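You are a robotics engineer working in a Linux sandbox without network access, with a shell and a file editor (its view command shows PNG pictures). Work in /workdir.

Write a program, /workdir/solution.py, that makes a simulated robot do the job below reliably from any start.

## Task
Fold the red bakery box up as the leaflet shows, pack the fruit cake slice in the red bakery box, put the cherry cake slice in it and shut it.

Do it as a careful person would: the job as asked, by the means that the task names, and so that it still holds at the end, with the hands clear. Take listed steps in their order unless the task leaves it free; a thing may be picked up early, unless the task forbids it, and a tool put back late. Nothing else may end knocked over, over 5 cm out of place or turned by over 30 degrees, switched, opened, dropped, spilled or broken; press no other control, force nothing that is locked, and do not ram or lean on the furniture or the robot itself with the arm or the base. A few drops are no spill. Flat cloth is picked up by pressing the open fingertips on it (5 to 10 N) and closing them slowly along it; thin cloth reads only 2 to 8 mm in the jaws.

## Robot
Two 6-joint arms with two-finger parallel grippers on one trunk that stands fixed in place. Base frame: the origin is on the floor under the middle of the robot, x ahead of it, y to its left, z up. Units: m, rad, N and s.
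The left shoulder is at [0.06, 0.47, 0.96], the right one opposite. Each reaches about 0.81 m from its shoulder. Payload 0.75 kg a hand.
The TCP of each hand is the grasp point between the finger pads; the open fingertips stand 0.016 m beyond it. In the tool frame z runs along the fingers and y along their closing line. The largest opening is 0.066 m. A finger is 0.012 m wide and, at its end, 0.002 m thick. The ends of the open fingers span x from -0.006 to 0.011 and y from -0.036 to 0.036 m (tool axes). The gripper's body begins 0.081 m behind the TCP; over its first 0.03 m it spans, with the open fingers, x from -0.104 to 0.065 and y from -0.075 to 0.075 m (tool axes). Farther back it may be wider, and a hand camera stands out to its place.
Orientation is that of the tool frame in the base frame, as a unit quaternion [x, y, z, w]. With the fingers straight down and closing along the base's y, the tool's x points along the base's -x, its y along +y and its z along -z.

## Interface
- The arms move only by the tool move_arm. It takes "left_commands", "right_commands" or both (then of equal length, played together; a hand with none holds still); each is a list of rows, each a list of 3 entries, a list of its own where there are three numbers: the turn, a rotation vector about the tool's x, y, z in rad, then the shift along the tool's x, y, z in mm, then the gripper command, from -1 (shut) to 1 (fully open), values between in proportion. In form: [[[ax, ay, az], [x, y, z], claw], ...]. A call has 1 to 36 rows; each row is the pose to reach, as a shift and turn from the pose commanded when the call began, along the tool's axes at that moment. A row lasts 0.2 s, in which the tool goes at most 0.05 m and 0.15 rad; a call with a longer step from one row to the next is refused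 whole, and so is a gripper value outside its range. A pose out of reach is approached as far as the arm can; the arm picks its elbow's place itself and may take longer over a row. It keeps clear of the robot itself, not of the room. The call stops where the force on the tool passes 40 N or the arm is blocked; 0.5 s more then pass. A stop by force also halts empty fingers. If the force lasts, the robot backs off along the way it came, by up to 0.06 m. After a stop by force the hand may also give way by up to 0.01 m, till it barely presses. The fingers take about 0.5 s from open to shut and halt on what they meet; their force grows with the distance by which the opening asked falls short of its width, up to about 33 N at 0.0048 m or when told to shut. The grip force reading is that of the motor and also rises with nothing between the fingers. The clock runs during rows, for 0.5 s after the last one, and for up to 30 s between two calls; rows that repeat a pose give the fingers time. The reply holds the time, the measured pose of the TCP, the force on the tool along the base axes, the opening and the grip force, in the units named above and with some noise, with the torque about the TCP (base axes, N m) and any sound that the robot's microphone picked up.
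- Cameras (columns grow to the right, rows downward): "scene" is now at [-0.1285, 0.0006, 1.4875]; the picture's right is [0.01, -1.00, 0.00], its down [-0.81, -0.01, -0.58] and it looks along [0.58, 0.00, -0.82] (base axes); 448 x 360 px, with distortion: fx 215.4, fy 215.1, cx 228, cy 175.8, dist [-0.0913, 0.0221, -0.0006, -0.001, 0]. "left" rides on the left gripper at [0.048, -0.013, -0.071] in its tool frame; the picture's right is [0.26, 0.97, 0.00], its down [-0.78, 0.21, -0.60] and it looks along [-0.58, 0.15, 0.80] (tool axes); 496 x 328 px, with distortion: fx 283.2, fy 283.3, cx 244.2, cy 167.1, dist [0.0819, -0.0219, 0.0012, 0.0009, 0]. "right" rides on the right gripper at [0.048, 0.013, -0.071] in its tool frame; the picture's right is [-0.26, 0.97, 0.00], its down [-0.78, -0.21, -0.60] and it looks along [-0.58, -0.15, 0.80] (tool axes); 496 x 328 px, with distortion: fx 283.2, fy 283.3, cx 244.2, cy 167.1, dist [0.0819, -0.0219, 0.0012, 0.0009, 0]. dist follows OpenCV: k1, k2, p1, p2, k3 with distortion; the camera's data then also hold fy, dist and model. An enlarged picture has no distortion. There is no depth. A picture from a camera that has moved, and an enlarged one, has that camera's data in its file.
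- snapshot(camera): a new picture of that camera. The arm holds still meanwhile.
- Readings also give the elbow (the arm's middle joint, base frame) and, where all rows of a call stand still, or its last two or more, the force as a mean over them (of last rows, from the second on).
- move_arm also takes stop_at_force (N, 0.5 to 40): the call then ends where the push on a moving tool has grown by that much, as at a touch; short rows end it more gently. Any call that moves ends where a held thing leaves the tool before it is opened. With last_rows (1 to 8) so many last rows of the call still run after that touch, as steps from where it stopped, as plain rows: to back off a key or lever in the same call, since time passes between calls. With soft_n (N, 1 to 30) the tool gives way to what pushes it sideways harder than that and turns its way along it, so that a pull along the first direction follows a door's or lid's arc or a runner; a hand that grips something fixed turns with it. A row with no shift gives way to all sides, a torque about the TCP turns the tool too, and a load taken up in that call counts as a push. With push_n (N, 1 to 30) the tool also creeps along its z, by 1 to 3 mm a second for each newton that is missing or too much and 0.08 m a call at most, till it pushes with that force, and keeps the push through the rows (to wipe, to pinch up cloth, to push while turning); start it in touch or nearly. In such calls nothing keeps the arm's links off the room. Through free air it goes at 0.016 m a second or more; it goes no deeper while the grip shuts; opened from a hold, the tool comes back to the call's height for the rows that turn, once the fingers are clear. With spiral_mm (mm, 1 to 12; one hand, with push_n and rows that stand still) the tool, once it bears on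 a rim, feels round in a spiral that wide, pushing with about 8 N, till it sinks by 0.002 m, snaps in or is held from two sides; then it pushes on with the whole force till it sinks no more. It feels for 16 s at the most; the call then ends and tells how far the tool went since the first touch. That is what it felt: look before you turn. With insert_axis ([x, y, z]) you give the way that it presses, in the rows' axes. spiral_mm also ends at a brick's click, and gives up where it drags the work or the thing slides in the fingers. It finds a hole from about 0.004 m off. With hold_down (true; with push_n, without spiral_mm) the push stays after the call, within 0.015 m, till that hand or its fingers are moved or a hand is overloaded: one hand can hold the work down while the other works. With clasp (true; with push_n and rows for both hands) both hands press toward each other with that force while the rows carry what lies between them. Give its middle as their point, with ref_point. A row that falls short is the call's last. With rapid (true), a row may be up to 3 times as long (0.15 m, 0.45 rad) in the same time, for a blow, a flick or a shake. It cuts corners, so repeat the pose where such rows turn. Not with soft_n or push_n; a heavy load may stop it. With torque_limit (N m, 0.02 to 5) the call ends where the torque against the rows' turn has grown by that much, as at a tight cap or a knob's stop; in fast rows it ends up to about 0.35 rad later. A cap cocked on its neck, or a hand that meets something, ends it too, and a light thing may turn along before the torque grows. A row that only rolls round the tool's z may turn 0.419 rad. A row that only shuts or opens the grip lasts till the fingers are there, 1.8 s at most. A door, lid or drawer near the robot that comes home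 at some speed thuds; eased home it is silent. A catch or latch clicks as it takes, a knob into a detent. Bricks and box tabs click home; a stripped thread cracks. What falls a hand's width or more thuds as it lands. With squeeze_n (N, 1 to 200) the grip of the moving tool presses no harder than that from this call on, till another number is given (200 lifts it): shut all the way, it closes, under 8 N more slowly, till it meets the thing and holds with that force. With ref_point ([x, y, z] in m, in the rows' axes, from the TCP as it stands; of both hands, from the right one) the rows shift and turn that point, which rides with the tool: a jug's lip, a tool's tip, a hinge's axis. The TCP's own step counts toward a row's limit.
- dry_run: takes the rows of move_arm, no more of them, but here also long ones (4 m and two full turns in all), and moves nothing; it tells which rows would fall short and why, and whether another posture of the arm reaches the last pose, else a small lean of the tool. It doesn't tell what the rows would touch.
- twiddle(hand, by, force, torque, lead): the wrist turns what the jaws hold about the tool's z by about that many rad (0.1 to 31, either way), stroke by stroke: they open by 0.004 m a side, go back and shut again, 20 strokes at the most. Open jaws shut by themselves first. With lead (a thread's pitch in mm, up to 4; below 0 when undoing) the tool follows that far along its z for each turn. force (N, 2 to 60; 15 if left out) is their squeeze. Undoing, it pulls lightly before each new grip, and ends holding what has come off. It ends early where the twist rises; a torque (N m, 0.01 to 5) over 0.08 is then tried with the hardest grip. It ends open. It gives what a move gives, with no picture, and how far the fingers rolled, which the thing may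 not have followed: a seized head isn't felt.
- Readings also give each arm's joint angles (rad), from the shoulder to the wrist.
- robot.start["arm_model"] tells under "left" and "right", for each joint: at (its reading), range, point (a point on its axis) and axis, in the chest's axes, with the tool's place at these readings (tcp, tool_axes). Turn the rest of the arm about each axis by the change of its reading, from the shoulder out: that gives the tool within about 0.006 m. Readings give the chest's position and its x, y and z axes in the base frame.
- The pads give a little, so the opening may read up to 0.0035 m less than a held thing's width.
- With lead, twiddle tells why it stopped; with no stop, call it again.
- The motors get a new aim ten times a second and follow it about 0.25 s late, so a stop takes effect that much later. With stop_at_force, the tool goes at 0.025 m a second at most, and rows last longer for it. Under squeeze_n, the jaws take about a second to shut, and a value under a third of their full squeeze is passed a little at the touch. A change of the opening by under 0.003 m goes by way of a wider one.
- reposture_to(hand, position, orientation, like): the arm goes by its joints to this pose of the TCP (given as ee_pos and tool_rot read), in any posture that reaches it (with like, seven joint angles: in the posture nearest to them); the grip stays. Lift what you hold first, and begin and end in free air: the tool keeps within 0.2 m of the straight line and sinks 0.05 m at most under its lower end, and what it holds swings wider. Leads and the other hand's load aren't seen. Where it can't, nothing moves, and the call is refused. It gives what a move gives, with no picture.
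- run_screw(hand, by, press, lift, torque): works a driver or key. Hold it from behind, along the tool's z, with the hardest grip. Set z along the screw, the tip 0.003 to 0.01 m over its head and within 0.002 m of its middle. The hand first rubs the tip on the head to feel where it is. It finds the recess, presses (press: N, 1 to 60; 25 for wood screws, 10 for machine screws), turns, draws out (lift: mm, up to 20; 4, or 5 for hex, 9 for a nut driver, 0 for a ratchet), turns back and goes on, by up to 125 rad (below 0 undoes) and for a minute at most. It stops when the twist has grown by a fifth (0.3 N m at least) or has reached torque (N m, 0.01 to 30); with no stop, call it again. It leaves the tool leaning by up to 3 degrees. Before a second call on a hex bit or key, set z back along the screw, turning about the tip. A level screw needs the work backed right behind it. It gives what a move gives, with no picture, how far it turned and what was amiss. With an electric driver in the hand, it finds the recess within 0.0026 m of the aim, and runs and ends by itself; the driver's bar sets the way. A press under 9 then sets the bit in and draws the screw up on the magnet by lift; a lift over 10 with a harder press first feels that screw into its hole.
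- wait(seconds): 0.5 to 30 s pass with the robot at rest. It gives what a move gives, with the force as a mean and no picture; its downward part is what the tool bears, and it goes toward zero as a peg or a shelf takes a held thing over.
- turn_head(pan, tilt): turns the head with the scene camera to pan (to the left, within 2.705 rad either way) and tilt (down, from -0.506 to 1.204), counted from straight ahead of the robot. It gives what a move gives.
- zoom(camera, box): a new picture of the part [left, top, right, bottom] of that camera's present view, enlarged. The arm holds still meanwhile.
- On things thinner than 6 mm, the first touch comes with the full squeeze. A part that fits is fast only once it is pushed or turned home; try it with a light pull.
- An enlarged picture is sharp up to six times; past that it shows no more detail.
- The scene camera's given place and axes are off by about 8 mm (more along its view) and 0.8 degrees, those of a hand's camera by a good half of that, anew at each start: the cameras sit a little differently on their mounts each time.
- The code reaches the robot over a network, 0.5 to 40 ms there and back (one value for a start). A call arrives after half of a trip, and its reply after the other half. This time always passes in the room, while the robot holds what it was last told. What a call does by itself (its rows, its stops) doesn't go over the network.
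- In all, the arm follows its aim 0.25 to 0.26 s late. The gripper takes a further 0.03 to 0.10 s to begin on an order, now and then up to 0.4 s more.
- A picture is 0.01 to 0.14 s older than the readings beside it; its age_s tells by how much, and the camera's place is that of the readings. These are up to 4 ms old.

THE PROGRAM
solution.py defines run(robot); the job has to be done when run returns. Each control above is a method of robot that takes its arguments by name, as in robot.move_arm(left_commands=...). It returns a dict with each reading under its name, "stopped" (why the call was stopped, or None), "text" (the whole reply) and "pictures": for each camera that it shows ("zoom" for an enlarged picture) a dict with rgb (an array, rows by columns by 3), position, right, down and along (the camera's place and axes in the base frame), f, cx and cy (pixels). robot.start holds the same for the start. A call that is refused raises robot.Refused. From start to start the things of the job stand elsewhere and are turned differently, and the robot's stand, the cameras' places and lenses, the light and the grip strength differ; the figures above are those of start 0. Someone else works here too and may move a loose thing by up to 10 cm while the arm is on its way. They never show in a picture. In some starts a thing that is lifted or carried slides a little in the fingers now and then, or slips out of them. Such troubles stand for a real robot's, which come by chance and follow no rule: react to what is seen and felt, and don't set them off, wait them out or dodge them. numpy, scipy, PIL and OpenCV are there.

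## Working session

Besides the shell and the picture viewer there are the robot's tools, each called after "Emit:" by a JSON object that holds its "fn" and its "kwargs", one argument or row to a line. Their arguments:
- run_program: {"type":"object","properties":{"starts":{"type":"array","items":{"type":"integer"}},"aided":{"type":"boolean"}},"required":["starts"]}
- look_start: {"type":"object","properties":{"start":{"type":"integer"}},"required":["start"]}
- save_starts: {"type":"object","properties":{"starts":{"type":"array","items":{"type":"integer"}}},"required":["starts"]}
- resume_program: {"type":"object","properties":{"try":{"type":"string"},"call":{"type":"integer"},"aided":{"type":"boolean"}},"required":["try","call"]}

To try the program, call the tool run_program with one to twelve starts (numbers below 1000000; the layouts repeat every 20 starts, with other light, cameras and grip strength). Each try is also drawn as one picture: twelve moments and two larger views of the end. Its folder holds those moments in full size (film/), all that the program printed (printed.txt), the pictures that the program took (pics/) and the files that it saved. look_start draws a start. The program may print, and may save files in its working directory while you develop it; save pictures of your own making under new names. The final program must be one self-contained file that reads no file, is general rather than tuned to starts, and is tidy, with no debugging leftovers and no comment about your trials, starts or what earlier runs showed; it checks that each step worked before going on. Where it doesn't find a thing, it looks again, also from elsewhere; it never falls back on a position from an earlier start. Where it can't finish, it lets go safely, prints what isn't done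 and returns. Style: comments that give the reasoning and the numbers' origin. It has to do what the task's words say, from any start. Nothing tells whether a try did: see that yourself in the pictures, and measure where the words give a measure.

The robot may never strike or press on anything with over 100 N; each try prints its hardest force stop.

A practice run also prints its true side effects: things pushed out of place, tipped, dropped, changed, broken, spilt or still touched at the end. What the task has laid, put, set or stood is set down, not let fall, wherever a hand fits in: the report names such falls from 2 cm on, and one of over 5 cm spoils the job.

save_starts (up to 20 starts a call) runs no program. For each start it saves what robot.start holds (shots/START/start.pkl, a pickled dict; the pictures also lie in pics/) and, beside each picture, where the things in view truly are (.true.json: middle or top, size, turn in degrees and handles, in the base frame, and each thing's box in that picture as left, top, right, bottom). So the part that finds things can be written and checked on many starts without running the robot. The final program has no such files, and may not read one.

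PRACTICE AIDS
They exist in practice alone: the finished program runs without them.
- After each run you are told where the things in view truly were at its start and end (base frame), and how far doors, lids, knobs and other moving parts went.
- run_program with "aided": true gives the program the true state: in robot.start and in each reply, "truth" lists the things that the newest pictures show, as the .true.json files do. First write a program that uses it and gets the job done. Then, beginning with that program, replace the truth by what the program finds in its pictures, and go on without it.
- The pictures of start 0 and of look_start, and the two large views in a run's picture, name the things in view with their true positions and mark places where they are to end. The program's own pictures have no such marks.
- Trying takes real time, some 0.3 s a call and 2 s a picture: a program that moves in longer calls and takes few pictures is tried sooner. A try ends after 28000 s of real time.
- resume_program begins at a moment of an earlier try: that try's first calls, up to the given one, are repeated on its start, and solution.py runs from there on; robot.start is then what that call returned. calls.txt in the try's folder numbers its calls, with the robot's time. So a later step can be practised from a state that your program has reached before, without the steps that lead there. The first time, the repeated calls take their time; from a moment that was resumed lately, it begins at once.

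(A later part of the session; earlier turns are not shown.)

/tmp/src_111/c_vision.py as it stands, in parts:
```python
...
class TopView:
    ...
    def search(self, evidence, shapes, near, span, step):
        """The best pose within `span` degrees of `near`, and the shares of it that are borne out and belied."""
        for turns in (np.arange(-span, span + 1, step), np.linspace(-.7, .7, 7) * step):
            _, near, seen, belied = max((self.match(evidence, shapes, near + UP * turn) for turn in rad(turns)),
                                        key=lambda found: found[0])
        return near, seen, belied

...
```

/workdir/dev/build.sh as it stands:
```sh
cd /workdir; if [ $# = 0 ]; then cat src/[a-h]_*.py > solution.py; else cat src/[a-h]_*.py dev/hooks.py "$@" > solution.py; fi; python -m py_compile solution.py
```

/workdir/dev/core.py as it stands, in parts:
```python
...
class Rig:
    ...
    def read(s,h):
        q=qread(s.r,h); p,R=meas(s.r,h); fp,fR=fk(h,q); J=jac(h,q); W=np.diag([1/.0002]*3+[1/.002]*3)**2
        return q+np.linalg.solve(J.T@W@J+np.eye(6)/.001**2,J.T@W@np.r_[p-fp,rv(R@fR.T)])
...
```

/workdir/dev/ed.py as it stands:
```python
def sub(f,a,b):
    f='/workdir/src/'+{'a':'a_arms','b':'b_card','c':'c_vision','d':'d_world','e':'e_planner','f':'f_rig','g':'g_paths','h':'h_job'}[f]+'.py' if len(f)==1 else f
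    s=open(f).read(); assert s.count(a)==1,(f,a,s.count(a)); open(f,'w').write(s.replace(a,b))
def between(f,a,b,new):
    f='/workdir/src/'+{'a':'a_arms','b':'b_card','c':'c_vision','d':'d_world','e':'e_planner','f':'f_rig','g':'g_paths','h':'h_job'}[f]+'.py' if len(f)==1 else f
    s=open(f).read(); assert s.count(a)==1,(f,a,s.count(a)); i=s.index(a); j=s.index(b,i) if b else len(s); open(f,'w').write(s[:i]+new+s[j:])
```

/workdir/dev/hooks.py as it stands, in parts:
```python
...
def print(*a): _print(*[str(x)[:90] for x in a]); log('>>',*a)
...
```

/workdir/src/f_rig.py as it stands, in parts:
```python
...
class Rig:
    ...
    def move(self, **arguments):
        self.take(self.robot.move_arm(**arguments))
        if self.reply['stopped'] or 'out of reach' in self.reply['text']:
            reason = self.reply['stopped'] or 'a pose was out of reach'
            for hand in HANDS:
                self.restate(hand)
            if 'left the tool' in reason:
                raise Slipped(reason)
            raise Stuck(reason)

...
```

Emit:
{"fn": "run_program", "kwargs": {
  "starts": [128,120,131,74,127,104,122,129],
  "aided": true
}}

```text
start 128: the program ran to its end; ended at 301 s after 237 calls; force stops 0; side effects: none; picture: runs/114_start128/film.png
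truly, at the start (base frame, m): red bakery box middle [0.335, 0.139, 0.741], turned 45.0 degrees; fruit cake slice middle [0.535, -0.081, 0.76], turned -59.0 degrees; red bakery box inside top [0.333, 0.14, 0.743], turned 45.0 degrees; cherry cake slice middle [0.615, -0.039, 0.76], turned -66.0 degrees; red bakery box left front ear middle [0.332, -0.004, 0.741], turned to -0.0 degrees (shut 90.0, open 0.0); red bakery box back wall middle [0.265, 0.21, 0.741], turned to -0.0 degrees (shut 90.0, open 0.0); red bakery box right side middle [0.407, 0.21, 0.741], turned to -0.0 degrees (shut 90.0, open 0.0); red bakery box inner wall middle [0.445, 0.027, 0.741], turned to 0.0 degrees (shut 90.0, open 0.0); red bakery box right back ear middle [0.337, 0.281, 0.741], turned to 0.0 degrees (shut 90.0, open 0.0); red bakery box wall top middle [0.425, 0.047, 0.741], turned to -0.0 degrees (shut 90.0, open 0.0); red bakery box left side middle [0.262, 0.067, 0.741], turned to -0.0 degrees (shut 90.0, open 0.0); red bakery box front wall middle [0.405, 0.068, 0.741], turned to -0.0 degrees (shut 90.0, open 0.0); red bakery box lid middle [0.198, 0.277, 0.741], turned to 0.0 degrees (shut 90.0, open 0.0); red bakery box right front ear middle [0.477, 0.139, 0.741], turned to -0.0 degrees (shut 90.0, open 0.0); red bakery box right lid wing middle [0.261, 0.343, 0.741], turned to 0.0 degrees (shut 90.0, open 0.0); serving board middle [0.575, -0.06, 0.745], turned -62.0 degrees
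truly, at the end (base frame, m): red bakery box middle [0.346, 0.085, 0.741], turned 10.0 degrees; fruit cake slice middle [0.535, -0.081, 0.76], turned -59.0 degrees; red bakery box inside top [0.346, 0.087, 0.743], turned 10.0 degrees; cherry cake slice middle [0.615, -0.039, 0.76], turned -66.0 degrees; red bakery box leaflet middle [0.61, 0.443, 0.873], turned -35.0 degrees; red bakery box lid flap middle [0.298, 0.365, 0.741], turned to 0.0 degrees (shut 90.0, open 0.0); red bakery box right lid wing middle [0.403, 0.295, 0.742], turned to 0.1 degrees (shut 90.0, open 0.0); red bakery box lid middle [0.313, 0.277, 0.742], turned to -0.1 degrees (shut 90.0, open 0.0); red bakery box right back ear middle [0.409, 0.197, 0.767], turned to -0.2 degrees (shut 90.0, open 0.0); red bakery box left lid wing middle [0.223, 0.264, 0.742], turned to 0.1 degrees (shut 90.0, open 0.0); red bakery box back wall middle [0.329, 0.184, 0.742], turned to 0.1 degrees (shut 90.0, open 0.0); red bakery box left back ear middle [0.25, 0.169, 0.767], turned to -0.5 degrees (shut 90.0, open 0.0); red bakery box right side middle [0.425, 0.099, 0.767], turned to 81.3 degrees (shut 90.0, open 0.0)
truly, parts that move: red bakery box left front ear turns from 90 (shut) to 0 (open) degrees: -0 at the start, -6.2 to 138.2 on the way, 80.1 at the end; red bakery box back wall turns from 90 (shut) to 0 (open) degrees: -0 at the start, -0.1 to 0.2 on the way, 0.1 at the end; red bakery box right side turns from 90 (shut) to 0 (open) degrees: -0 at the start, -0 to 140.8 on the way, 81.3 at the end; red bakery box inner wall turns from 90 (shut) to 0 (open) degrees: 0 at the start, 0 to 22.4 on the way, 9.3 at the end; red bakery box right back ear turns from 90 (shut) to 0 (open) degrees: 0 at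 the start, -12.8 to 0.1 on the way, -0.2 at the end; red bakery box wall top turns from 90 (shut) to 0 (open) degrees: -0 at the start, -0.1 to 91.1 on the way, 51.2 at the end; red bakery box left side turns from 90 (shut) to 0 (open) degrees: -0 at the start, -0 to 137.6 on the way, 80.4 at the end; red bakery box front wall turns from 90 (shut) to 0 (open) degrees: -0 at the start, -0.1 to 83.4 on the way, 44.2 at the end

start 120: the program ran to its end; ended at 288 s after 224 calls; force stops 0; side effects: none; picture: runs/114_start120/film.png
truly, at the start (base frame, m): red bakery box middle [0.351, 0.151, 0.741], turned 32.0 degrees; fruit cake slice middle [0.536, -0.107, 0.76], turned -56.0 degrees; red bakery box inside top [0.35, 0.153, 0.743], turned 32.0 degrees; cherry cake slice middle [0.613, -0.061, 0.76], turned -63.0 degrees; red bakery box left front ear middle [0.317, 0.013, 0.741], turned to -0.0 degrees (shut 90.0, open 0.0); red bakery box back wall middle [0.298, 0.236, 0.741], turned to -0.0 degrees (shut 90.0, open 0.0); red bakery box right back ear middle [0.385, 0.289, 0.741], turned to 0.0 degrees (shut 90.0, open 0.0); red bakery box right side middle [0.438, 0.205, 0.741], turned to -0.0 degrees (shut 90.0, open 0.0); red bakery box lid middle [0.248, 0.316, 0.741], turned to 0.0 degrees (shut 90.0, open 0.0); red bakery box right lid wing middle [0.324, 0.367, 0.741], turned to 0.0 degrees (shut 90.0, open 0.0); red bakery box left side middle [0.264, 0.097, 0.741], turned to -0.0 degrees (shut 90.0, open 0.0); red bakery box left back ear middle [0.212, 0.182, 0.741], turned to 0.0 degrees (shut 90.0, open 0.0); red bakery box inner wall middle [0.434, 0.018, 0.741], turned to 0.0 degrees (shut 90.0, open 0.0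); red bakery box wall top middle [0.419, 0.042, 0.741], turned to -0.0 degrees (shut 90.0, open 0.0); red bakery box front wall middle [0.404, 0.067, 0.741], turned to -0.0 degrees (shut 90.0, open 0.0); red bakery box right front ear middle [0.49, 0.12, 0.741], turned to -0.0 degrees (shut 90.0, open 0.0)
truly, at the end (base frame, m): red bakery box middle [0.37, 0.108, 0.741], turned 5.0 degrees; fruit cake slice middle [0.536, -0.107, 0.76], turned -56.0 degrees; red bakery box inside top [0.37, 0.11, 0.743], turned 5.0 degrees; cherry cake slice middle [0.613, -0.061, 0.76], turned -63.0 degrees; red bakery box lid flap middle [0.348, 0.391, 0.742], turned to 0.0 degrees (shut 90.0, open 0.0); red bakery box lid middle [0.355, 0.302, 0.742], turned to -0.0 degrees (shut 90.0, open 0.0); red bakery box right lid wing middle [0.446, 0.312, 0.742], turned to 0.3 degrees (shut 90.0, open 0.0); red bakery box leaflet middle [0.633, 0.433, 0.873], turned -33.0 degrees; red bakery box right back ear middle [0.443, 0.213, 0.767], turned to -0.4 degrees (shut 90.0, open 0.0); red bakery box left lid wing middle [0.264, 0.298, 0.742], turned to 0.0 degrees (shut 90.0, open 0.0); red bakery box left back ear middle [0.281, 0.2, 0.766], turned to -1.1 degrees (shut 90.0, open 0.0); red bakery box back wall middle [0.363, 0.208, 0.742], turned to 0.0 degrees (shut 90.0, open 0.0); red bakery box right side middle [0.451, 0.115, 0.767], turned to 80.6 degrees (shut 90.0, open 0.0); red bakery box left side middle [0.289, 0.102, 0.767], turned to 78.9 degrees (shut 90.0, open 0.0)
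truly, parts that move: red bakery box left front ear turns from 90 (shut) to 0 (open) degrees: -0 at the start, -1.8 to 136.3 on the way, 78.8 at the end; red bakery box back wall turns from 90 (shut) to 0 (open) degrees: -0 at the start, -0.1 to 0.2 on the way, 0 at the end; red bakery box right back ear turns from 90 (shut) to 0 (open) degrees: 0 at the start, -12.3 to 0.1 on the way, -0.4 at the end; red bakery box right side turns from 90 (shut) to 0 (open) degrees: -0 at the start, -0 to 140.5 on the way, 80.6 at the end; red bakery box lid turns from 90 (shut) to 0 (open) degrees: 0 at the start, -0.1 to 0.1 on the way, -0 at the end; red bakery box right lid wing turns from 90 (shut) to 0 (open) degrees: 0 at the start, 0 to 0.3 on the way, 0.3 at the end; red bakery box left side turns from 90 (shut) to 0 (open) degrees: -0 at the start, -0 to 135.3 on the way, 78.9 at the end; red bakery box left back ear turns from 90 (shut) to 0 (open) degrees: 0 at the start, -1.8 to 0.2 on the way, -1.1 at the end

start 131: the program ran to its end; ended at 280 s after 209 calls; force stops 0; side effects: sb box is still touched; picture: runs/114_start131/film.png
truly, at the start (base frame, m): red bakery box middle [0.326, 0.133, 0.741], turned 55.0 degrees; fruit cake slice middle [0.49, -0.087, 0.76], turned -48.0 degrees; red bakery box inside top [0.325, 0.134, 0.743], turned 55.0 degrees; cherry cake slice middle [0.56, -0.03, 0.76], turned -55.0 degrees; red bakery box right side middle [0.384, 0.217, 0.741], turned to -0.0 degrees (shut 90.0, open 0.0); red bakery box right back ear middle [0.303, 0.273, 0.741], turned to 0.0 degrees (shut 90.0, open 0.0); red bakery box right front ear middle [0.467, 0.16, 0.741], turned to -0.0 degrees (shut 90.0, open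 0.0); red bakery box back wall middle [0.244, 0.189, 0.741], turned to -0.0 degrees (shut 90.0, open 0.0); red bakery box right lid wing middle [0.216, 0.32, 0.741], turned to 0.0 degrees (shut 90.0, open 0.0); red bakery box left front ear middle [0.351, -0.008, 0.741], turned to -0.0 degrees (shut 90.0, open 0.0); red bakery box front wall middle [0.409, 0.076, 0.741], turned to -0.0 degrees (shut 90.0, open 0.0); red bakery box lid middle [0.167, 0.243, 0.741], turned to 0.0 degrees (shut 90.0, open 0.0); red bakery box leaflet middle [0.586, 0.452, 0.873], turned -50.0 degrees; red bakery box left side middle [0.268, 0.049, 0.741], turned to -0.0 degrees (shut 90.0, open 0.0); red bakery box wall top middle [0.432, 0.06, 0.741], turned to -0.0 degrees (shut 90.0, open 0.0); red bakery box inner wall middle [0.456, 0.044, 0.741], turned to 0.0 degrees (shut 90.0, open 0.0)
truly, at the end (base frame, m): red bakery box middle [0.342, 0.129, 0.741], turned 3.0 degrees; fruit cake slice middle [0.49, -0.087, 0.76], turned -48.0 degrees; red bakery box inside top [0.342, 0.131, 0.743], turned 3.0 degrees; cherry cake slice middle [0.56, -0.03, 0.76], turned -55.0 degrees; red bakery box back wall middle [0.336, 0.229, 0.741], turned to 0.1 degrees (shut 90.0, open 0.0); red bakery box right side middle [0.423, 0.134, 0.767], turned to 80.9 degrees (shut 90.0, open 0.0); red bakery box left side middle [0.261, 0.124, 0.767], turned to 79.0 degrees (shut 90.0, open 0.0); red bakery box right back ear middle [0.417, 0.233, 0.767], turned to -0.3 degrees (shut 90.0, open 0.0); red bakery box left back ear middle [0.255, 0.223, 0.766], turned to -1.1 degrees (shut 90.0, open 0.0); red bakery box right front ear middle [0.399, 0.056, 0.771], turned to 79.4 degrees (shut 90.0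, open 0.0); red bakery box left front ear middle [0.294, 0.05, 0.772], turned to 80.0 degrees (shut 90.0, open 0.0); red bakery box front wall middle [0.348, 0.037, 0.759], turned to 43.2 degrees (shut 90.0, open 0.0); red bakery box wall top middle [0.349, 0.018, 0.78], turned to 51.8 degrees (shut 90.0, open 0.0); red bakery box inner wall middle [0.349, 0.024, 0.808], turned to 6.6 degrees (shut 90.0, open 0.0); red bakery box lid middle [0.331, 0.323, 0.742], turned to -0.1 degrees (shut 90.0, open 0.0); red bakery box right lid wing middle [0.422, 0.332, 0.742], turned to 0.2 degrees (shut 90.0, open 0.0)
truly, parts that move: red bakery box right side turns from 90 (shut) to 0 (open) degrees: -0 at the start, -0 to 140 on the way, 80.9 at the end; red bakery box right back ear turns from 90 (shut) to 0 (open) degrees: 0 at the start, -11.1 to 0.1 on the way, -0.3 at the end; red bakery box right front ear turns from 90 (shut) to 0 (open) degrees: -0 at the start, -11.2 to 137.3 on the way, 79.4 at the end; red bakery box back wall turns from 90 (shut) to 0 (open) degrees: -0 at the start, -0 to 0.4 on the way, 0.1 at the end; red bakery box right lid wing turns from 90 (shut) to 0 (open) degrees: 0 at the start, 0 to 0.2 on the way, 0.2 at the end; red bakery box left front ear turns from 90 (shut) to 0 (open) degrees: -0 at the start, -1.9 to 137.7 on the way, 80 at the end; red bakery box front wall turns from 90 (shut) to 0 (open) degrees: -0 at the start, -0.1 to 82.9 on the way, 43.2 at the end; red bakery box lid turns from 90 (shut) to 0 (open) degrees: 0 at the start, -0.2 to 0 on the way, -0.1 at the end

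start 74: the program ran to its end; ended at 315 s after 244 calls; force stops 0; side effects: none; picture: runs/114_start74/film.png
truly, at the start (base frame, m): red bakery box middle [0.427, 0.15, 0.741], turned 67.0 degrees; fruit cake slice middle [0.538, -0.122, 0.76], turned -38.0 degrees; red bakery box inside top [0.425, 0.15, 0.743], turned 67.0 degrees; cherry cake slice middle [0.597, -0.054, 0.76], turned -45.0 degrees; red bakery box right side middle [0.467, 0.244, 0.741], turned to -0.0 degrees (shut 90.0, open 0.0); red bakery box right back ear middle [0.376, 0.283, 0.741], turned to 0.0 degrees (shut 90.0, open 0.0); red bakery box back wall middle [0.335, 0.189, 0.741], turned to -0.0 degrees (shut 90.0, open 0.0); red bakery box right front ear middle [0.559, 0.204, 0.741], turned to -0.0 degrees (shut 90.0, open 0.0); red bakery box right lid wing middle [0.281, 0.312, 0.741], turned to 0.0 degrees (shut 90.0, open 0.0); red bakery box front wall middle [0.518, 0.11, 0.741], turned to -0.0 degrees (shut 90.0, open 0.0); red bakery box lid middle [0.248, 0.226, 0.741], turned to 0.0 degrees (shut 90.0, open 0.0); red bakery box wall top middle [0.545, 0.099, 0.741], turned to -0.0 degrees (shut 90.0, open 0.0); red bakery box leaflet middle [0.687, 0.325, 0.873], turned -42.0 degrees; red bakery box left side middle [0.386, 0.056, 0.741], turned to -0.0 degrees (shut 90.0, open 0.0); red bakery box left back ear middle [0.295, 0.095, 0.741], turned to 0.0 degrees (shut 90.0, open 0.0); red bakery box inner wall middle [0.571, 0.088, 0.741], turned to 0.0 degrees (shut 90.0, open 0.0)
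truly, at the end (base frame, m): red bakery box middle [0.38, 0.089, 0.741], turned 5.0 degrees; fruit cake slice middle [0.538, -0.122, 0.76], turned -38.0 degrees; red bakery box inside top [0.38, 0.09, 0.743], turned 5.0 degrees; cherry cake slice middle [0.597, -0.054, 0.76], turned -45.0 degrees; red bakery box lid flap middle [0.354, 0.372, 0.742], turned to 0.0 degrees (shut 90.0, open 0.0); red bakery box lid middle [0.362, 0.282, 0.741], turned to -0.0 degrees (shut 90.0, open 0.0); red bakery box right lid wing middle [0.453, 0.294, 0.742], turned to 0.1 degrees (shut 90.0, open 0.0); red bakery box left lid wing middle [0.271, 0.277, 0.742], turned to 0.2 degrees (shut 90.0, open 0.0); red bakery box right back ear middle [0.454, 0.195, 0.766], turned to -4.1 degrees (shut 90.0, open 0.0); red bakery box left back ear middle [0.29, 0.18, 0.767], turned to -0.5 degrees (shut 90.0, open 0.0); red bakery box back wall middle [0.371, 0.188, 0.741], turned to 0.0 degrees (shut 90.0, open 0.0); red bakery box leaflet middle [0.687, 0.325, 0.873], turned -42.0 degrees
truly, parts that move: red bakery box right side turns from 90 (shut) to 0 (open) degrees: -0 at the start, -0 to 142.6 on the way, 79.8 at the end; red bakery box right back ear turns from 90 (shut) to 0 (open) degrees: 0 at the start, -17.6 to 0.1 on the way, -4.1 at the end; red bakery box back wall turns from 90 (shut) to 0 (open) degrees: -0 at the start, -0 to 0.2 on the way, 0 at the end; red bakery box right front ear turns from 90 (shut) to 0 (open) degrees: -0 at the start, -17.6 to 135.5 on the way, 78.5 at the end; red bakery box right lid wing turns from 90 (shut) to 0 (open) degrees: 0 at the start, 0 to 0.1 on the way, 0.1 at the end; red bakery box front wall turns from 90 (shut) to 0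 (open) degrees: -0 at the start, -0.1 to 84.8 on the way, 44.7 at the end; red bakery box lid turns from 90 (shut) to 0 (open) degrees: 0 at the start, -0.2 to 0.2 on the way, -0 at the end; red bakery box wall top turns from 90 (shut) to 0 (open) degrees: -0 at the start, -0 to 91.9 on the way, 51.6 at the end

start 127: the program ran to its end; ended at 353 s after 308 calls; force stops 0; side effects: sb box is still touched; picture: runs/114_start127/film.png
truly, at the start (base frame, m): red bakery box middle [0.406, 0.188, 0.741], turned 68.0 degrees; fruit cake slice middle [0.507, -0.116, 0.76], turned -47.0 degrees; red bakery box inside top [0.404, 0.189, 0.743], turned 68.0 degrees; cherry cake slice middle [0.576, -0.059, 0.76], turned -54.0 degrees; red bakery box back wall middle [0.313, 0.226, 0.741], turned to -0.0 degrees (shut 90.0, open 0.0); red bakery box right back ear middle [0.353, 0.32, 0.741], turned to 0.0 degrees (shut 90.0, open 0.0); red bakery box right side middle [0.445, 0.283, 0.741], turned to -0.0 degrees (shut 90.0, open 0.0); red bakery box left back ear middle [0.275, 0.132, 0.741], turned to 0.0 degrees (shut 90.0, open 0.0); red bakery box left side middle [0.367, 0.094, 0.741], turned to -0.0 degrees (shut 90.0, open 0.0); red bakery box lid middle [0.226, 0.262, 0.741], turned to 0.0 degrees (shut 90.0, open 0.0); red bakery box right lid wing middle [0.258, 0.348, 0.741], turned to 0.0 degrees (shut 90.0, open 0.0); red bakery box front wall middle [0.498, 0.15, 0.741], turned to -0.0 degrees (shut 90.0, open 0.0); red bakery box left lid wing middle [0.188, 0.179, 0.741], turned to 0.0 degrees (shut 90.0, open 0.0); red bakery box right front ear middle [0.537, 0.245, 0.741], turned to -0.0 degrees (shut 90.0, open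 0.0); red bakery box wall top middle [0.525, 0.139, 0.741], turned to -0.0 degrees (shut 90.0, open 0.0); red bakery box left front ear middle [0.459, 0.056, 0.741], turned to -0.0 degrees (shut 90.0, open 0.0)
truly, at the end (base frame, m): red bakery box middle [0.381, 0.115, 0.741], turned 6.0 degrees; fruit cake slice middle [0.507, -0.116, 0.76], turned -47.0 degrees; red bakery box inside top [0.381, 0.116, 0.743], turned 6.0 degrees; cherry cake slice middle [0.576, -0.059, 0.76], turned -54.0 degrees; red bakery box back wall middle [0.37, 0.214, 0.741], turned to 0.1 degrees (shut 90.0, open 0.0); red bakery box left side middle [0.3, 0.106, 0.767], turned to 79.8 degrees (shut 90.0, open 0.0); red bakery box right side middle [0.461, 0.123, 0.767], turned to 80.8 degrees (shut 90.0, open 0.0); red bakery box left back ear middle [0.289, 0.205, 0.766], turned to -0.6 degrees (shut 90.0, open 0.0); red bakery box right back ear middle [0.451, 0.222, 0.766], turned to -1.7 degrees (shut 90.0, open 0.0); red bakery box left front ear middle [0.336, 0.034, 0.772], turned to 80.1 degrees (shut 90.0, open 0.0); red bakery box right front ear middle [0.441, 0.045, 0.771], turned to 79.6 degrees (shut 90.0, open 0.0); red bakery box front wall middle [0.391, 0.023, 0.759], turned to 44.4 degrees (shut 90.0, open 0.0); red bakery box wall top middle [0.392, 0.005, 0.781], turned to 52.4 degrees (shut 90.0, open 0.0); red bakery box inner wall middle [0.392, 0.011, 0.809], turned to 4.7 degrees (shut 90.0, open 0.0); red bakery box lid middle [0.36, 0.308, 0.742], turned to -0.1 degrees (shut 90.0, open 0.0); red bakery box left lid wing middle [0.269, 0.301, 0.742], turned to 0.0 degrees (shut 90.0, open 0.0)
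truly, parts that move: red bakery box back wall turns from 90 (shut) to 0 (open) degrees: -0 at the start, -0.2 to 0.2 on the way, 0.1 at the end; red bakery box right back ear turns from 90 (shut) to 0 (open) degrees: 0 at the start, -15.9 to 0.3 on the way, -1.7 at the end; red bakery box right side turns from 90 (shut) to 0 (open) degrees: -0 at the start, -0 to 142.1 on the way, 80.8 at the end; red bakery box left back ear turns from 90 (shut) to 0 (open) degrees: 0 at the start, -6 to 0.5 on the way, -0.6 at the end; red bakery box left side turns from 90 (shut) to 0 (open) degrees: -0 at the start, -0 to 137.5 on the way, 79.8 at the end; red bakery box lid turns from 90 (shut) to 0 (open) degrees: 0 at the start, -0.2 to 0.2 on the way, -0.1 at the end; red bakery box right lid wing turns from 90 (shut) to 0 (open) degrees: 0 at the start, 0 to 0.2 on the way, 0.2 at the end; red bakery box front wall turns from 90 (shut) to 0 (open) degrees: -0 at the start, -0.1 to 83.3 on the way, 44.4 at the end

start 104: the program ran to its end; ended at 285 s after 214 calls; force stops 0; side effects: sb box is still touched; picture: runs/114_start104/film.png
truly, at the start (base frame, m): red bakery box middle [0.422, -0.005, 0.741], turned -5.0 degrees; fruit cake slice middle [0.386, -0.314, 0.76], turned -114.0 degrees; red bakery box inside top [0.422, -0.003, 0.743], turned -5.0 degrees; cherry cake slice middle [0.466, -0.356, 0.76], turned -121.0 degrees; red bakery box left back ear middle [0.329, 0.103, 0.741], turned to 0.0 degrees (shut 90.0, open 0.0); serving board middle [0.426, -0.335, 0.745], turned -117.0 degrees; red bakery box back wall middle [0.431, 0.094, 0.741], turned to -0.0 degrees (shut 90.0, open 0.0); red bakery box left side middle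 [0.32, 0.004, 0.741], turned to -0.0 degrees (shut 90.0, open 0.0); red bakery box left lid wing middle [0.349, 0.2, 0.741], turned to 0.0 degrees (shut 90.0, open 0.0); red bakery box lid middle [0.439, 0.189, 0.741], turned to 0.0 degrees (shut 90.0, open 0.0); red bakery box inner wall middle [0.408, -0.161, 0.741], turned to 0.0 degrees (shut 90.0, open 0.0); red bakery box left front ear middle [0.312, -0.096, 0.741], turned to -0.0 degrees (shut 90.0, open 0.0); red bakery box right back ear middle [0.533, 0.085, 0.741], turned to 0.0 degrees (shut 90.0, open 0.0); red bakery box wall top middle [0.411, -0.133, 0.741], turned to -0.0 degrees (shut 90.0, open 0.0); red bakery box front wall middle [0.413, -0.104, 0.741], turned to -0.0 degrees (shut 90.0, open 0.0); red bakery box right side middle [0.524, -0.014, 0.741], turned to -0.0 degrees (shut 90.0, open 0.0)
truly, at the end (base frame, m): red bakery box middle [0.382, 0.096, 0.741], turned 4.0 degrees; fruit cake slice middle [0.386, -0.314, 0.76], turned -114.0 degrees; red bakery box inside top [0.382, 0.098, 0.743], turned 4.0 degrees; cherry cake slice middle [0.466, -0.356, 0.76], turned -121.0 degrees; red bakery box back wall middle [0.375, 0.196, 0.741], turned to 0.2 degrees (shut 90.0, open 0.0); red bakery box right side middle [0.464, 0.102, 0.767], turned to 78.7 degrees (shut 90.0, open 0.0); red bakery box left side middle [0.301, 0.09, 0.767], turned to 77.9 degrees (shut 90.0, open 0.0); red bakery box right back ear middle [0.457, 0.201, 0.766], turned to -1.0 degrees (shut 90.0, open 0.0); red bakery box left back ear middle [0.293, 0.189, 0.766], turned to -1.1 degrees (shut 90.0, open 0.0); red bakery box right front ear middle [0.441, 0.024, 0.772], turned to 79.8 degrees (shut 90.0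, open 0.0); red bakery box left front ear middle [0.334, 0.016, 0.772], turned to 78.5 degrees (shut 90.0, open 0.0); red bakery box front wall middle [0.389, 0.004, 0.759], turned to 44.0 degrees (shut 90.0, open 0.0); red bakery box lid middle [0.369, 0.29, 0.742], turned to -0.1 degrees (shut 90.0, open 0.0); red bakery box inner wall middle [0.389, -0.007, 0.808], turned to 4.3 degrees (shut 90.0, open 0.0); red bakery box wall top middle [0.39, -0.014, 0.78], turned to 55.8 degrees (shut 90.0, open 0.0); red bakery box right lid wing middle [0.46, 0.299, 0.742], turned to 0.1 degrees (shut 90.0, open 0.0)
truly, parts that move: red bakery box left back ear turns from 90 (shut) to 0 (open) degrees: 0 at the start, -1.9 to 0 on the way, -1.1 at the end; red bakery box back wall turns from 90 (shut) to 0 (open) degrees: -0 at the start, -0.3 to 0.2 on the way, 0.2 at the end; red bakery box left side turns from 90 (shut) to 0 (open) degrees: -0 at the start, -0 to 135.3 on the way, 77.9 at the end; red bakery box left lid wing turns from 90 (shut) to 0 (open) degrees: 0 at the start, 0 to 0.2 on the way, 0.2 at the end; red bakery box lid turns from 90 (shut) to 0 (open) degrees: 0 at the start, -0.2 to 0.2 on the way, -0.1 at the end; red bakery box inner wall turns from 90 (shut) to 0 (open) degrees: 0 at the start, 0 to 15.7 on the way, 4.3 at the end; red bakery box left front ear turns from 90 (shut) to 0 (open) degrees: -0 at the start, -1.9 to 135.7 on the way, 78.5 at the end; red bakery box right back ear turns from 90 (shut) to 0 (open) degrees: 0 at the start, -2.5 to 0.3 on the way, -1 at the end

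start 122: the program ran to its end; ended at 352 s after 250 calls; force stops 0; side effects: sb box is still touched; picture: runs/114_start122/film.png
truly, at the start (base frame, m): red bakery box middle [0.352, 0.206, 0.741], turned 58.0 degrees; fruit cake slice middle [0.472, -0.036, 0.76], turned -44.0 degrees; red bakery box inside top [0.351, 0.207, 0.743], turned 58.0 degrees; cherry cake slice middle [0.538, 0.025, 0.76], turned -51.0 degrees; red bakery box right side middle [0.407, 0.292, 0.741], turned to -0.0 degrees (shut 90.0, open 0.0); red bakery box right back ear middle [0.323, 0.345, 0.741], turned to 0.0 degrees (shut 90.0, open 0.0); red bakery box back wall middle [0.268, 0.259, 0.741], turned to -0.0 degrees (shut 90.0, open 0.0); red bakery box right front ear middle [0.491, 0.239, 0.741], turned to -0.0 degrees (shut 90.0, open 0.0); red bakery box front wall middle [0.437, 0.152, 0.741], turned to -0.0 degrees (shut 90.0, open 0.0); red bakery box wall top middle [0.461, 0.137, 0.741], turned to -0.0 degrees (shut 90.0, open 0.0); red bakery box left side middle [0.298, 0.119, 0.741], turned to -0.0 degrees (shut 90.0, open 0.0); red bakery box leaflet middle [0.59, 0.43, 0.873], turned -39.0 degrees; red bakery box inner wall middle [0.485, 0.122, 0.741], turned to 0.0 degrees (shut 90.0, open 0.0); red bakery box left back ear middle [0.214, 0.173, 0.741], turned to 0.0 degrees (shut 90.0, open 0.0); red bakery box right lid wing middle [0.234, 0.388, 0.741], turned to 0.0 degrees (shut 90.0, open 0.0); red bakery box lid middle [0.188, 0.31, 0.741], turned to 0.0 degrees (shut 90.0, open 0.0)
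truly, at the end (base frame, m): red bakery box middle [0.32, 0.191, 0.741], turned 27.0 degrees; fruit cake slice middle [0.472, -0.036, 0.76], turned -44.0 degrees; red bakery box inside top [0.319, 0.192, 0.743], turned 27.0 degrees; cherry cake slice middle [0.538, 0.025, 0.76], turned -51.0 degrees; red bakery box back wall middle [0.275, 0.28, 0.741], turned to 0.2 degrees (shut 90.0, open 0.0); red bakery box right side middle [0.392, 0.227, 0.767], turned to 80.8 degrees (shut 90.0, open 0.0); red bakery box left side middle [0.247, 0.154, 0.767], turned to 78.9 degrees (shut 90.0, open 0.0); red bakery box right back ear middle [0.347, 0.316, 0.767], turned to -0.3 degrees (shut 90.0, open 0.0); red bakery box left back ear middle [0.202, 0.243, 0.766], turned to -0.6 degrees (shut 90.0, open 0.0); red bakery box right front ear middle [0.4, 0.147, 0.771], turned to 80.8 degrees (shut 90.0, open 0.0); red bakery box left front ear middle [0.307, 0.098, 0.772], turned to 77.4 degrees (shut 90.0, open 0.0); red bakery box front wall middle [0.362, 0.108, 0.759], turned to 42.3 degrees (shut 90.0, open 0.0); red bakery box inner wall middle [0.367, 0.098, 0.807], turned to 7.0 degrees (shut 90.0, open 0.0); red bakery box lid middle [0.232, 0.364, 0.742], turned to -0.2 degrees (shut 90.0, open 0.0); red bakery box right lid wing middle [0.312, 0.408, 0.742], turned to 0.1 degrees (shut 90.0, open 0.0); red bakery box lid flap middle [0.191, 0.444, 0.742], turned to 0.0 degrees (shut 90.0, open 0.0)
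truly, parts that move: red bakery box right side turns from 90 (shut) to 0 (open) degrees: -0 at the start, -0 to 139.5 on the way, 80.8 at the end; red bakery box right back ear turns from 90 (shut) to 0 (open) degrees: 0 at the start, -10.2 to 0.1 on the way, -0.3 at the end; red bakery box back wall turns from 90 (shut) to 0 (open) degrees: -0 at the start, -0.7 to 0.2 on the way, 0.2 at the end; red bakery box right front ear turns from 90 (shut) to 0 (open) degrees: -0 at the start, -10.2 to 139.5 on the way, 80.8 at the end; red bakery box front wall turns from 90 (shut) to 0 (open) degrees: -0 at the start, -0.1 to 82.5 on the way, 42.3 at the end; red bakery box wall top turns from 90 (shut) to 0 (open) degrees: -0 at the start, -0.1 to 97.6 on the way, 55.2 at the end; red bakery box left side turns from 90 (shut) to 0 (open) degrees: -0 at the start, -0 to 137 on the way, 78.9 at the end; red bakery box inner wall turns from 90 (shut) to 0 (open) degrees: 0 at the start, 0 to 19.4 on the way, 7 at the end

start 129: the program ran to its end; ended at 331 s after 259 calls; force stops 1, the hardest at 40 N; side effects: sb box is still touched; picture: runs/114_start129/film.png
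truly, at the start (base frame, m): red bakery box middle [0.418, 0.147, 0.741], turned 13.0 degrees; fruit cake slice middle [0.531, -0.103, 0.76], turned -60.0 degrees; red bakery box inside top [0.417, 0.149, 0.743], turned 13.0 degrees; cherry cake slice middle [0.611, -0.062, 0.76], turned -67.0 degrees; red bakery box left side middle [0.318, 0.124, 0.741], turned to -0.0 degrees (shut 90.0, open 0.0); red bakery box left back ear middle [0.296, 0.221, 0.741], turned to 0.0 degrees (shut 90.0, open 0.0); red bakery box left front ear middle [0.341, 0.027, 0.741], turned to -0.0 degrees (shut 90.0, open 0.0); red bakery box back wall middle [0.395, 0.244, 0.741], turned to -0.0 degrees (shut 90.0, open 0.0); red bakery box front wall middle [0.44, 0.05, 0.741], turned to -0.0 degrees (shut 90.0, open 0.0); red bakery box left lid wing middle [0.285, 0.319, 0.741], turned to 0.0 degrees (shut 90.0, open 0.0); red bakery box wall top middle [0.446, 0.022, 0.741], turned to -0.0 degrees (shut 90.0, open 0.0); red bakery box inner wall middle [0.453, -0.006, 0.741], turned to 0.0 degrees (shut 90.0, open 0.0); red bakery box lid middle [0.374, 0.336, 0.741], turned to 0.0 degrees (shut 90.0, open 0.0); red bakery box right side middle [0.517, 0.17, 0.741], turned to -0.0 degrees (shut 90.0, open 0.0); red bakery box right back ear middle [0.495, 0.267, 0.741], turned to 0.0 degrees (shut 90.0, open 0.0); red bakery box right front ear middle [0.54, 0.072, 0.741], turned to -0.0 degrees (shut 90.0, open 0.0)
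truly, at the end (base frame, m): red bakery box middle [0.372, 0.112, 0.741], turned -2.0 degrees; fruit cake slice middle [0.531, -0.103, 0.76], turned -60.0 degrees; red bakery box inside top [0.372, 0.113, 0.743], turned -2.0 degrees; cherry cake slice middle [0.611, -0.062, 0.76], turned -67.0 degrees; red bakery box back wall middle [0.375, 0.211, 0.741], turned to 0.1 degrees (shut 90.0, open 0.0); red bakery box left side middle [0.291, 0.114, 0.767], turned to 78.9 degrees (shut 90.0, open 0.0); red bakery box right side middle [0.454, 0.109, 0.767], turned to 78.0 degrees (shut 90.0, open 0.0); red bakery box left back ear middle [0.294, 0.214, 0.766], turned to -0.3 degrees (shut 90.0, open 0.0); red bakery box right back ear middle [0.457, 0.208, 0.766], turned to -0.2 degrees (shut 90.0, open 0.0); red bakery box left front ear middle [0.316, 0.037, 0.772], turned to 79.0 degrees (shut 90.0, open 0.0); red bakery box right front ear middle [0.423, 0.034, 0.772], turned to 80.3 degrees (shut 90.0, open 0.0); red bakery box front wall middle [0.369, 0.018, 0.758], turned to 40.9 degrees (shut 90.0, open 0.0); red bakery box wall top middle [0.368, -0.001, 0.778], turned to 52.8 degrees (shut 90.0, open 0.0); red bakery box lid middle [0.378, 0.306, 0.742], turned to -0.1 degrees (shut 90.0, open 0.0); red bakery box inner wall middle [0.368, 0.003, 0.807], turned to 3.6 degrees (shut 90.0, open 0.0); red bakery box left lid wing middle [0.287, 0.312, 0.742], turned to 0.2 degrees (shut 90.0, open 0.0)
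truly, parts that move: red bakery box left side turns from 90 (shut) to 0 (open) degrees: -0 at the start, -0 to 138.9 on the way, 78.9 at the end; red bakery box left back ear turns from 90 (shut) to 0 (open) degrees: 0 at the start, -8.8 to 0.1 on the way, -0.3 at the end; red bakery box left front ear turns from 90 (shut) to 0 (open) degrees: -0 at the start, -8.8 to 136.7 on the way, 79 at the end; red bakery box back wall turns from 90 (shut) to 0 (open) degrees: -0 at the start, -0 to 0.2 on the way, 0.1 at the end; red bakery box front wall turns from 90 (shut) to 0 (open) degrees: -0 at the start, -0.1 to 77.2 on the way, 40.9 at the end; red bakery box left lid wing turns from 90 (shut) to 0 (open) degrees: 0 at the start, 0 to 0.2 on the way, 0.2 at the end; red bakery box wall top turns from 90 (shut) to 0 (open) degrees: -0 at the start, -0.1 to 93.4 on the way, 52.8 at the end; red bakery box inner wall turns from 90 (shut) to 0 (open) degrees: 0 at the start, 0 to 15.5 on the way, 3.6 at the end
raising sideL: stopped in row 2 (left hand): the force on the tool passed its limit at 40
```

```bash
cd /workdir; for d in runs/114_*; do echo "--- $d"; grep -E "WEDGE|!!|measured front|STUCK|Trace|END" $d/log.txt | cut -c1-130; done
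```

```text
--- runs/114_start104
WEDGE sideL l h6(6) -0.1/24 -0.4/25 -1.4/24 -0.8/23 -0.5/27 0.4/26 1.7/29
WEDGE sideR l h7(10) -2.2/25 -2.7/27 -2.9/27 -2.6/27 -1.3/27 -2.5/24 -1.7/28
WEDGE inner r h0(0) 0.5/15 -1.0/23 -1.0/24 -1.8/21 -0.7/23 0.7/25 2.2/29
#185 t217 measured front 1(0) top 5(10) inner 5(2) [376. 100.   5.] top=10
WEDGE inner r h12(12) 2.5/26 2.7/21 3.4/23 3.8/21 3.1/21 3.4/14 3.2/20
#214 t285 measured front 45(44) top 32(56) inner 31(4) [380.  99.   4.] front=44 top=56 inner=4 <r 382 96 z1 4 t0>
END 392 285.4 {'move_arm': (126, 213), 'snapshot': (43, 31), 'zoom': (36, 18), 'wait': (9, 40)} 
--- runs/114_start120
WEDGE sideR l h8(11) -3.9/21 -6.6/23 -4.2/23 -3.0/23 -1.7/23 -2.9/24 -2.6/24
WEDGE sideL r h6(7) -1.9/16 -0.1/20 -1.4/26 -1.1/19 -0.8/25 -0.3/28 1.0/30
WEDGE inner r h-0(0) 0.6/16 0.0/22 -0.7/26 -0.5/22 -0.3/20 0.3/27 1.7/28
#193 t222 measured front 1(0) top 5(10) inner 5(2) [370. 109.   4.] top=10
WEDGE inner r h12(11) 2.5/16 3.0/23 3.5/16 2.8/19 2.9/19 3.0/19 3.5/16
#224 t288 measured front 42(42) top 32(51) inner 31(5) [372. 108.   4.] front=42 top=51 inner=5 <r 370 108 z1 5 t0>
END 372 287.8 {'move_arm': (132, 196), 'snapshot': (43, 24), 'zoom': (40, 21), 'wait': (9, 39)} 
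--- runs/114_start122
WEDGE sideR l h7(8) 4.5/17 -7.0/15 -4.5/15 -3.1/17 -1.6/16 -0.2/16 1.0/17
WEDGE sideL r h8(10) -1.0/18 -0.6/17 -1.1/18 -1.8/20 -1.3/22 -0.9/24 -0.2/22
WEDGE inner r h-0(0) -1.9/14 -4.2/17 -3.8/17 -2.5/16 -1.2/24 0.1/28 1.4/33
#213 t293 measured front -0(0) top 6(7) inner 6(4) [320. 198.   4.] top=7 inner=4
WEDGE inner r h11(17) -0.5/18 -1.8/12 -2.9/18 -4.3/21 -5.2/17 -3.8/18 -4.5/12
#250 t352 measured front 42(42) top 32(55) inner 31(7) [319. 200.  28.] front=42 top=55 inner=7
END 434 351.9 {'move_arm': (146, 243), 'snapshot': (49, 28), 'zoom': (46, 23), 'wait': (9, 42)} 
--- runs/114_start127
WEDGE sideR l h8(14) -0.3/7 -8.7/8 -5.8/15 -6.8/13 -5.8/10 -5.0/10 -5.9/13
WEDGE sideL r h6(8) -1.1/18 -1.1/19 -1.5/20 -1.4/21 -1.2/21 -0.5/25 0.4/25
WEDGE inner r h-0(0) -1.3/18 -2.0/11 -2.9/19 -1.8/21 -0.4/25 1.1/26 2.5/33
#279 t311 measured front -0(-0) top 6(11) inner 6(2) [380. 116.   6.] top=11
WEDGE inner r h12(12) 2.2/20 1.5/18 2.1/18 1.5/19 1.6/15 2.0/16 2.3/17
#308 t353 measured front 43(44) top 31(52) inner 31(5) [383. 114.   6.] front=44 top=52 inner=5 <r 381 115 z1 6 t0>
END 393 353.4 {'move_arm': (192, 250), 'snapshot': (53, 28), 'zoom': (50, 24), 'wait': (13, 48)} 
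--- runs/114_start128
WEDGE sideR l h7(12) -1.3/16 -6.3/17 -4.8/20 -5.7/16 -4.4/19 -3.9/19 -4.0/17
WEDGE sideL r h6(9) -2.7/18 -2.6/17 -3.4/20 -3.1/22 -3.0/25 -2.2/27 -0.9/24
WEDGE inner r h-0(-0) -1.0/25 -2.4/14 -1.0/27 0.4/27 1.6/34
#197 t234 measured front -0(0) top 8(11) inner 9(7) [349. 130.   4.] top=11 inner=7
WEDGE inner r h16(16) 0.4/13 0.0/15 -0.2/15 -0.5/15 0.4/15 0.2/15 0.9/15
#237 t301 measured front 45(44) top 32(51) inner 31(9) [348.  88.  10.] front=44 top=51 inner=9
END 364 300.6 {'move_arm': (139, 203), 'snapshot': (47, 28), 'zoom': (42, 21), 'wait': (9, 40)} 
--- runs/114_start129
!! 31 stopped in row 2 (left hand): the force on the tool passed its limit at 40 N (the readings are from after the 
#46 t39 measured front -0(0) top 0(-0) inner 0(-0) [427. 151.  13.] 
WEDGE sideL r h11(14) -2.4/24 -3.4/18 -4.5/22 -3.2/25 -3.1/24 -2.2/25 -1.6/27
WEDGE sideR l h7(12) -7.3/26 -6.6/29 -6.2/27 -5.1/29 -4.7/28 -4.9/29 -3.6/28
WEDGE inner r h-0(0) -3.7/13 -3.0/14 -2.4/16 -2.4/19 -1.1/21 0.2/32
#230 t262 measured front 0(0) top 5(8) inner 5(0) [370. 117.  -2.] top=8
WEDGE inner r h9(14) -0.0/18 -0.9/21 -1.8/20 -0.3/19 -0.5/20 -1.4/14 -2.1/16
#259 t331 measured front 39(41) top 32(53) inner 31(4) [374. 116.  -2.] front=41 top=53 inner=4 <r 372 112 z1 -2 t0>
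END 448 330.7 {'move_arm': (149, 251), 'snapshot': (48, 30), 'zoom': (50, 27), 'wait': (10, 44), 'reposture_to': (2, 1)} 
--- runs/114_start131
WEDGE sideR l h6(10) 3.6/18 -6.8/10 -4.3/14 -3.0/16 -5.3/12 -4.2/16 -2.7/14
WEDGE sideL r h6(6) -0.7/17 -0.6/16 -0.4/21 -0.5/20 -0.8/18 0.1/22 1.2/26
WEDGE inner r h-1(0) 0.8/16 -0.7/21 -0.8/20 -0.8/20 -0.9/21 0.2/28 1.7/31
#180 t211 measured front 0(0) top 7(11) inner 7(4) [348. 138.   4.] top=11 inner=4
WEDGE inner r h14(14) 0.7/12 0.2/12 0.4/12 0.2/14 0.5/14 0.7/14 0.6/13
#209 t280 measured front 41(43) top 27(52) inner 27(7) [349. 137.   4.] front=43 top=52 inner=7
END 388 279.8 {'move_arm': (123, 204), 'snapshot': (41, 25), 'zoom': (36, 19), 'wait': (9, 40)} 
--- runs/114_start74
WEDGE sideR l h7(13) 3.7/18 -7.7/7 -4.8/9 -3.3/13 -4.3/14 -4.4/13 -5.4/8
WEDGE sideL r h10(12) 1.0/19 -0.1/21 -1.3/20 -0.9/19 -0.7/21 -1.2/24 -0.6/26
WEDGE inner r h-1(0) -4.5/13 -3.9/23 -1.0/29 0.3/32
#213 t248 measured front -1(0) top 4(6) inner 4(-1) [382.  96.   6.] top=6
WEDGE inner r h6(11) -1.9/14 -2.5/20 -3.7/21 -3.4/18 -4.1/16 -4.1/16 -3.8/20
#244 t316 measured front 43(45) top 26(52) inner 26(2) [384.  94.   6.] sideR=80 front=45 top=52
END 410 315.5 {'move_arm': (146, 229), 'snapshot': (46, 28), 'zoom': (42, 23), 'wait': (10, 42)} 
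```

```bash
cd /workdir; head -12 runs/114_start129/log.txt | cut -c1-150; sed -n 24,33p runs/114_start129/calls.txt | cut -c1-200; for s in 120 131; do grep -n -B1 -A1 "sideL: stop" runs/112_start$s/printed.txt | cut -c1-140; done; grep -h "stopped" runs/11[012]_start*/printed.txt runs/109_start*/printed.txt | cut -c1-62 | sort | uniq -c
```

```text
== finding the box #12 t8 real 12
#12 plan l0.8/g43/az0t6[-102,0,3] 0s
!! 31 stopped in row 2 (left hand): the force on the tool passed its limit at 40 N (the readings are from after the 
>> raising sideL: stopped in row 2 (left hand): the force on the tool passed its limit at 40 N (the readings are from after the stop); the commanded p
#38 t39 measured sideR 0(0) sideL 0(7) [427. 151.  13.] sideL=7 <r 426 147 z1 13 t0> <f 531 -103 z20 -60 t0> <c 611 -62 z20 -67 t0>
#40 t39 measured sideL 7(7) [427. 151.  13.] 
#42 t39 measured feR -0(0) [427. 151.  13.] 
#44 t39 measured feL 1(-0) [427. 151.  13.] 
#46 t39 measured front -0(0) top 0(-0) inner 0(-0) [427. 151.  13.] 
#47 plan l0.8/g53/az0t6[-102,0,3] 0s
#71 t69 measured sideL 12(13) [437. 153.  14.] sideL=13 <r 437 149 z1 14 t0>
#80 moved l0.5/g70/az0t0[0,30,3] [420. 150.  14.] [417. 144.  13.]  <r 417 139 z1 13 t0>
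24 19.3 s move_arm
25 20.0 s move_arm
26 25.6 s move_arm
27 26.3 s move_arm
28 27.6 s move_arm
29 29.4 s move_arm
30 32.9 s wait
31 33.7 s move_arm
32 34.4 s reposture_to
33 35.2 s reposture_to
2-Done: raising sideR
3:raising sideL: stopped in row 5 (right hand): the force on the tool passed its limit at 40 N (the readings are from after the stop); the c
4-Done: raising sideL
2-Done: raising sideR
3:raising sideL: stopped in row 12 (right hand): the force on the tool passed its limit at 40 N (the readings are from after the stop); the 
4-Done: raising sideL
      1 Not done: raising the front wall (stopped in row 5 (right hand
      1 packing the cherry cake slice: stopped in row 4 (right hand): 
      1 raising sideL: stopped in row 1 (left hand): the force on the 
      1 raising sideL: stopped in row 12 (right hand): the force on th
      1 raising sideL: stopped in row 5 (left hand): the force on the 
      2 raising sideL: stopped in row 5 (right hand): the force on the
      1 raising sideR: stopped in row 1 (left hand): the force on the 
      1 raising sideR: stopped in row 2 (left hand): the force on the 
      2 raising the front wall: stopped in row 1 (right hand): the for
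      2 raising the front wall: stopped in row 20 (right hand): the fo
     19 raising the front wall: stopped in row 5 (right hand): the for
     11 raising the front wall: stopped in row 6 (right hand): the for
```

```bash
cd /workdir; python - <<'EOF'
exec(open('/workdir/dev/ed.py').read())
sub('f',"""            reason = self.reply['stopped'] or 'a pose was out of reach'
""","""            reason = (self.reply['stopped'] or 'a pose was out of reach').split(' (the readings')[0]
""")
EOF
grep -n "left the tool" -r runs/10[0-9]*/log.txt runs/11*/log.txt | head -3 | cut -c1-250; python - <<'EOF'
import glob,re
for f in sorted(glob.glob('/workdir/runs/1[01]*_start*/calls.txt'))[-60:]:
    t=open(f).read()
    m=re.search(r'.*left the tool.*',t)
    if m: print(f,m[0][:300]); break
EOF
grep -h "left the tool" runs/*/printed.txt | head -3 | cut -c1-400
```

```text
runs/100_start31/log.txt:37:!! 394 stopped in row 1 (right hand): the held thing left the tool; the commanded pose is now the measured one
runs/102_start41/log.txt:36:!! 253 stopped in row 26 (right hand): the held thing left the tool; the commanded pose is now the measured one
runs/102_start41/log.txt:91:!! 510 stopped in row 2 (right hand): the held thing left the tool; the commanded pose is now the measured one
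packing the fruit cake slice: stopped in row 5 (right hand): the held thing left the tool;
packing the fruit cake slice: stopped in row 13 (right hand): the held thing left the tool
packing the fruit cake slice: stopped in row 5 (right hand): the held thing left the tool;
```

```bash
cd /workdir; sh dev/build.sh; cp -r src /tmp/src_115; cp solution.py /tmp/solution_115.py; awk 'length>120' solution.py | wc -l
```

```text
0
```

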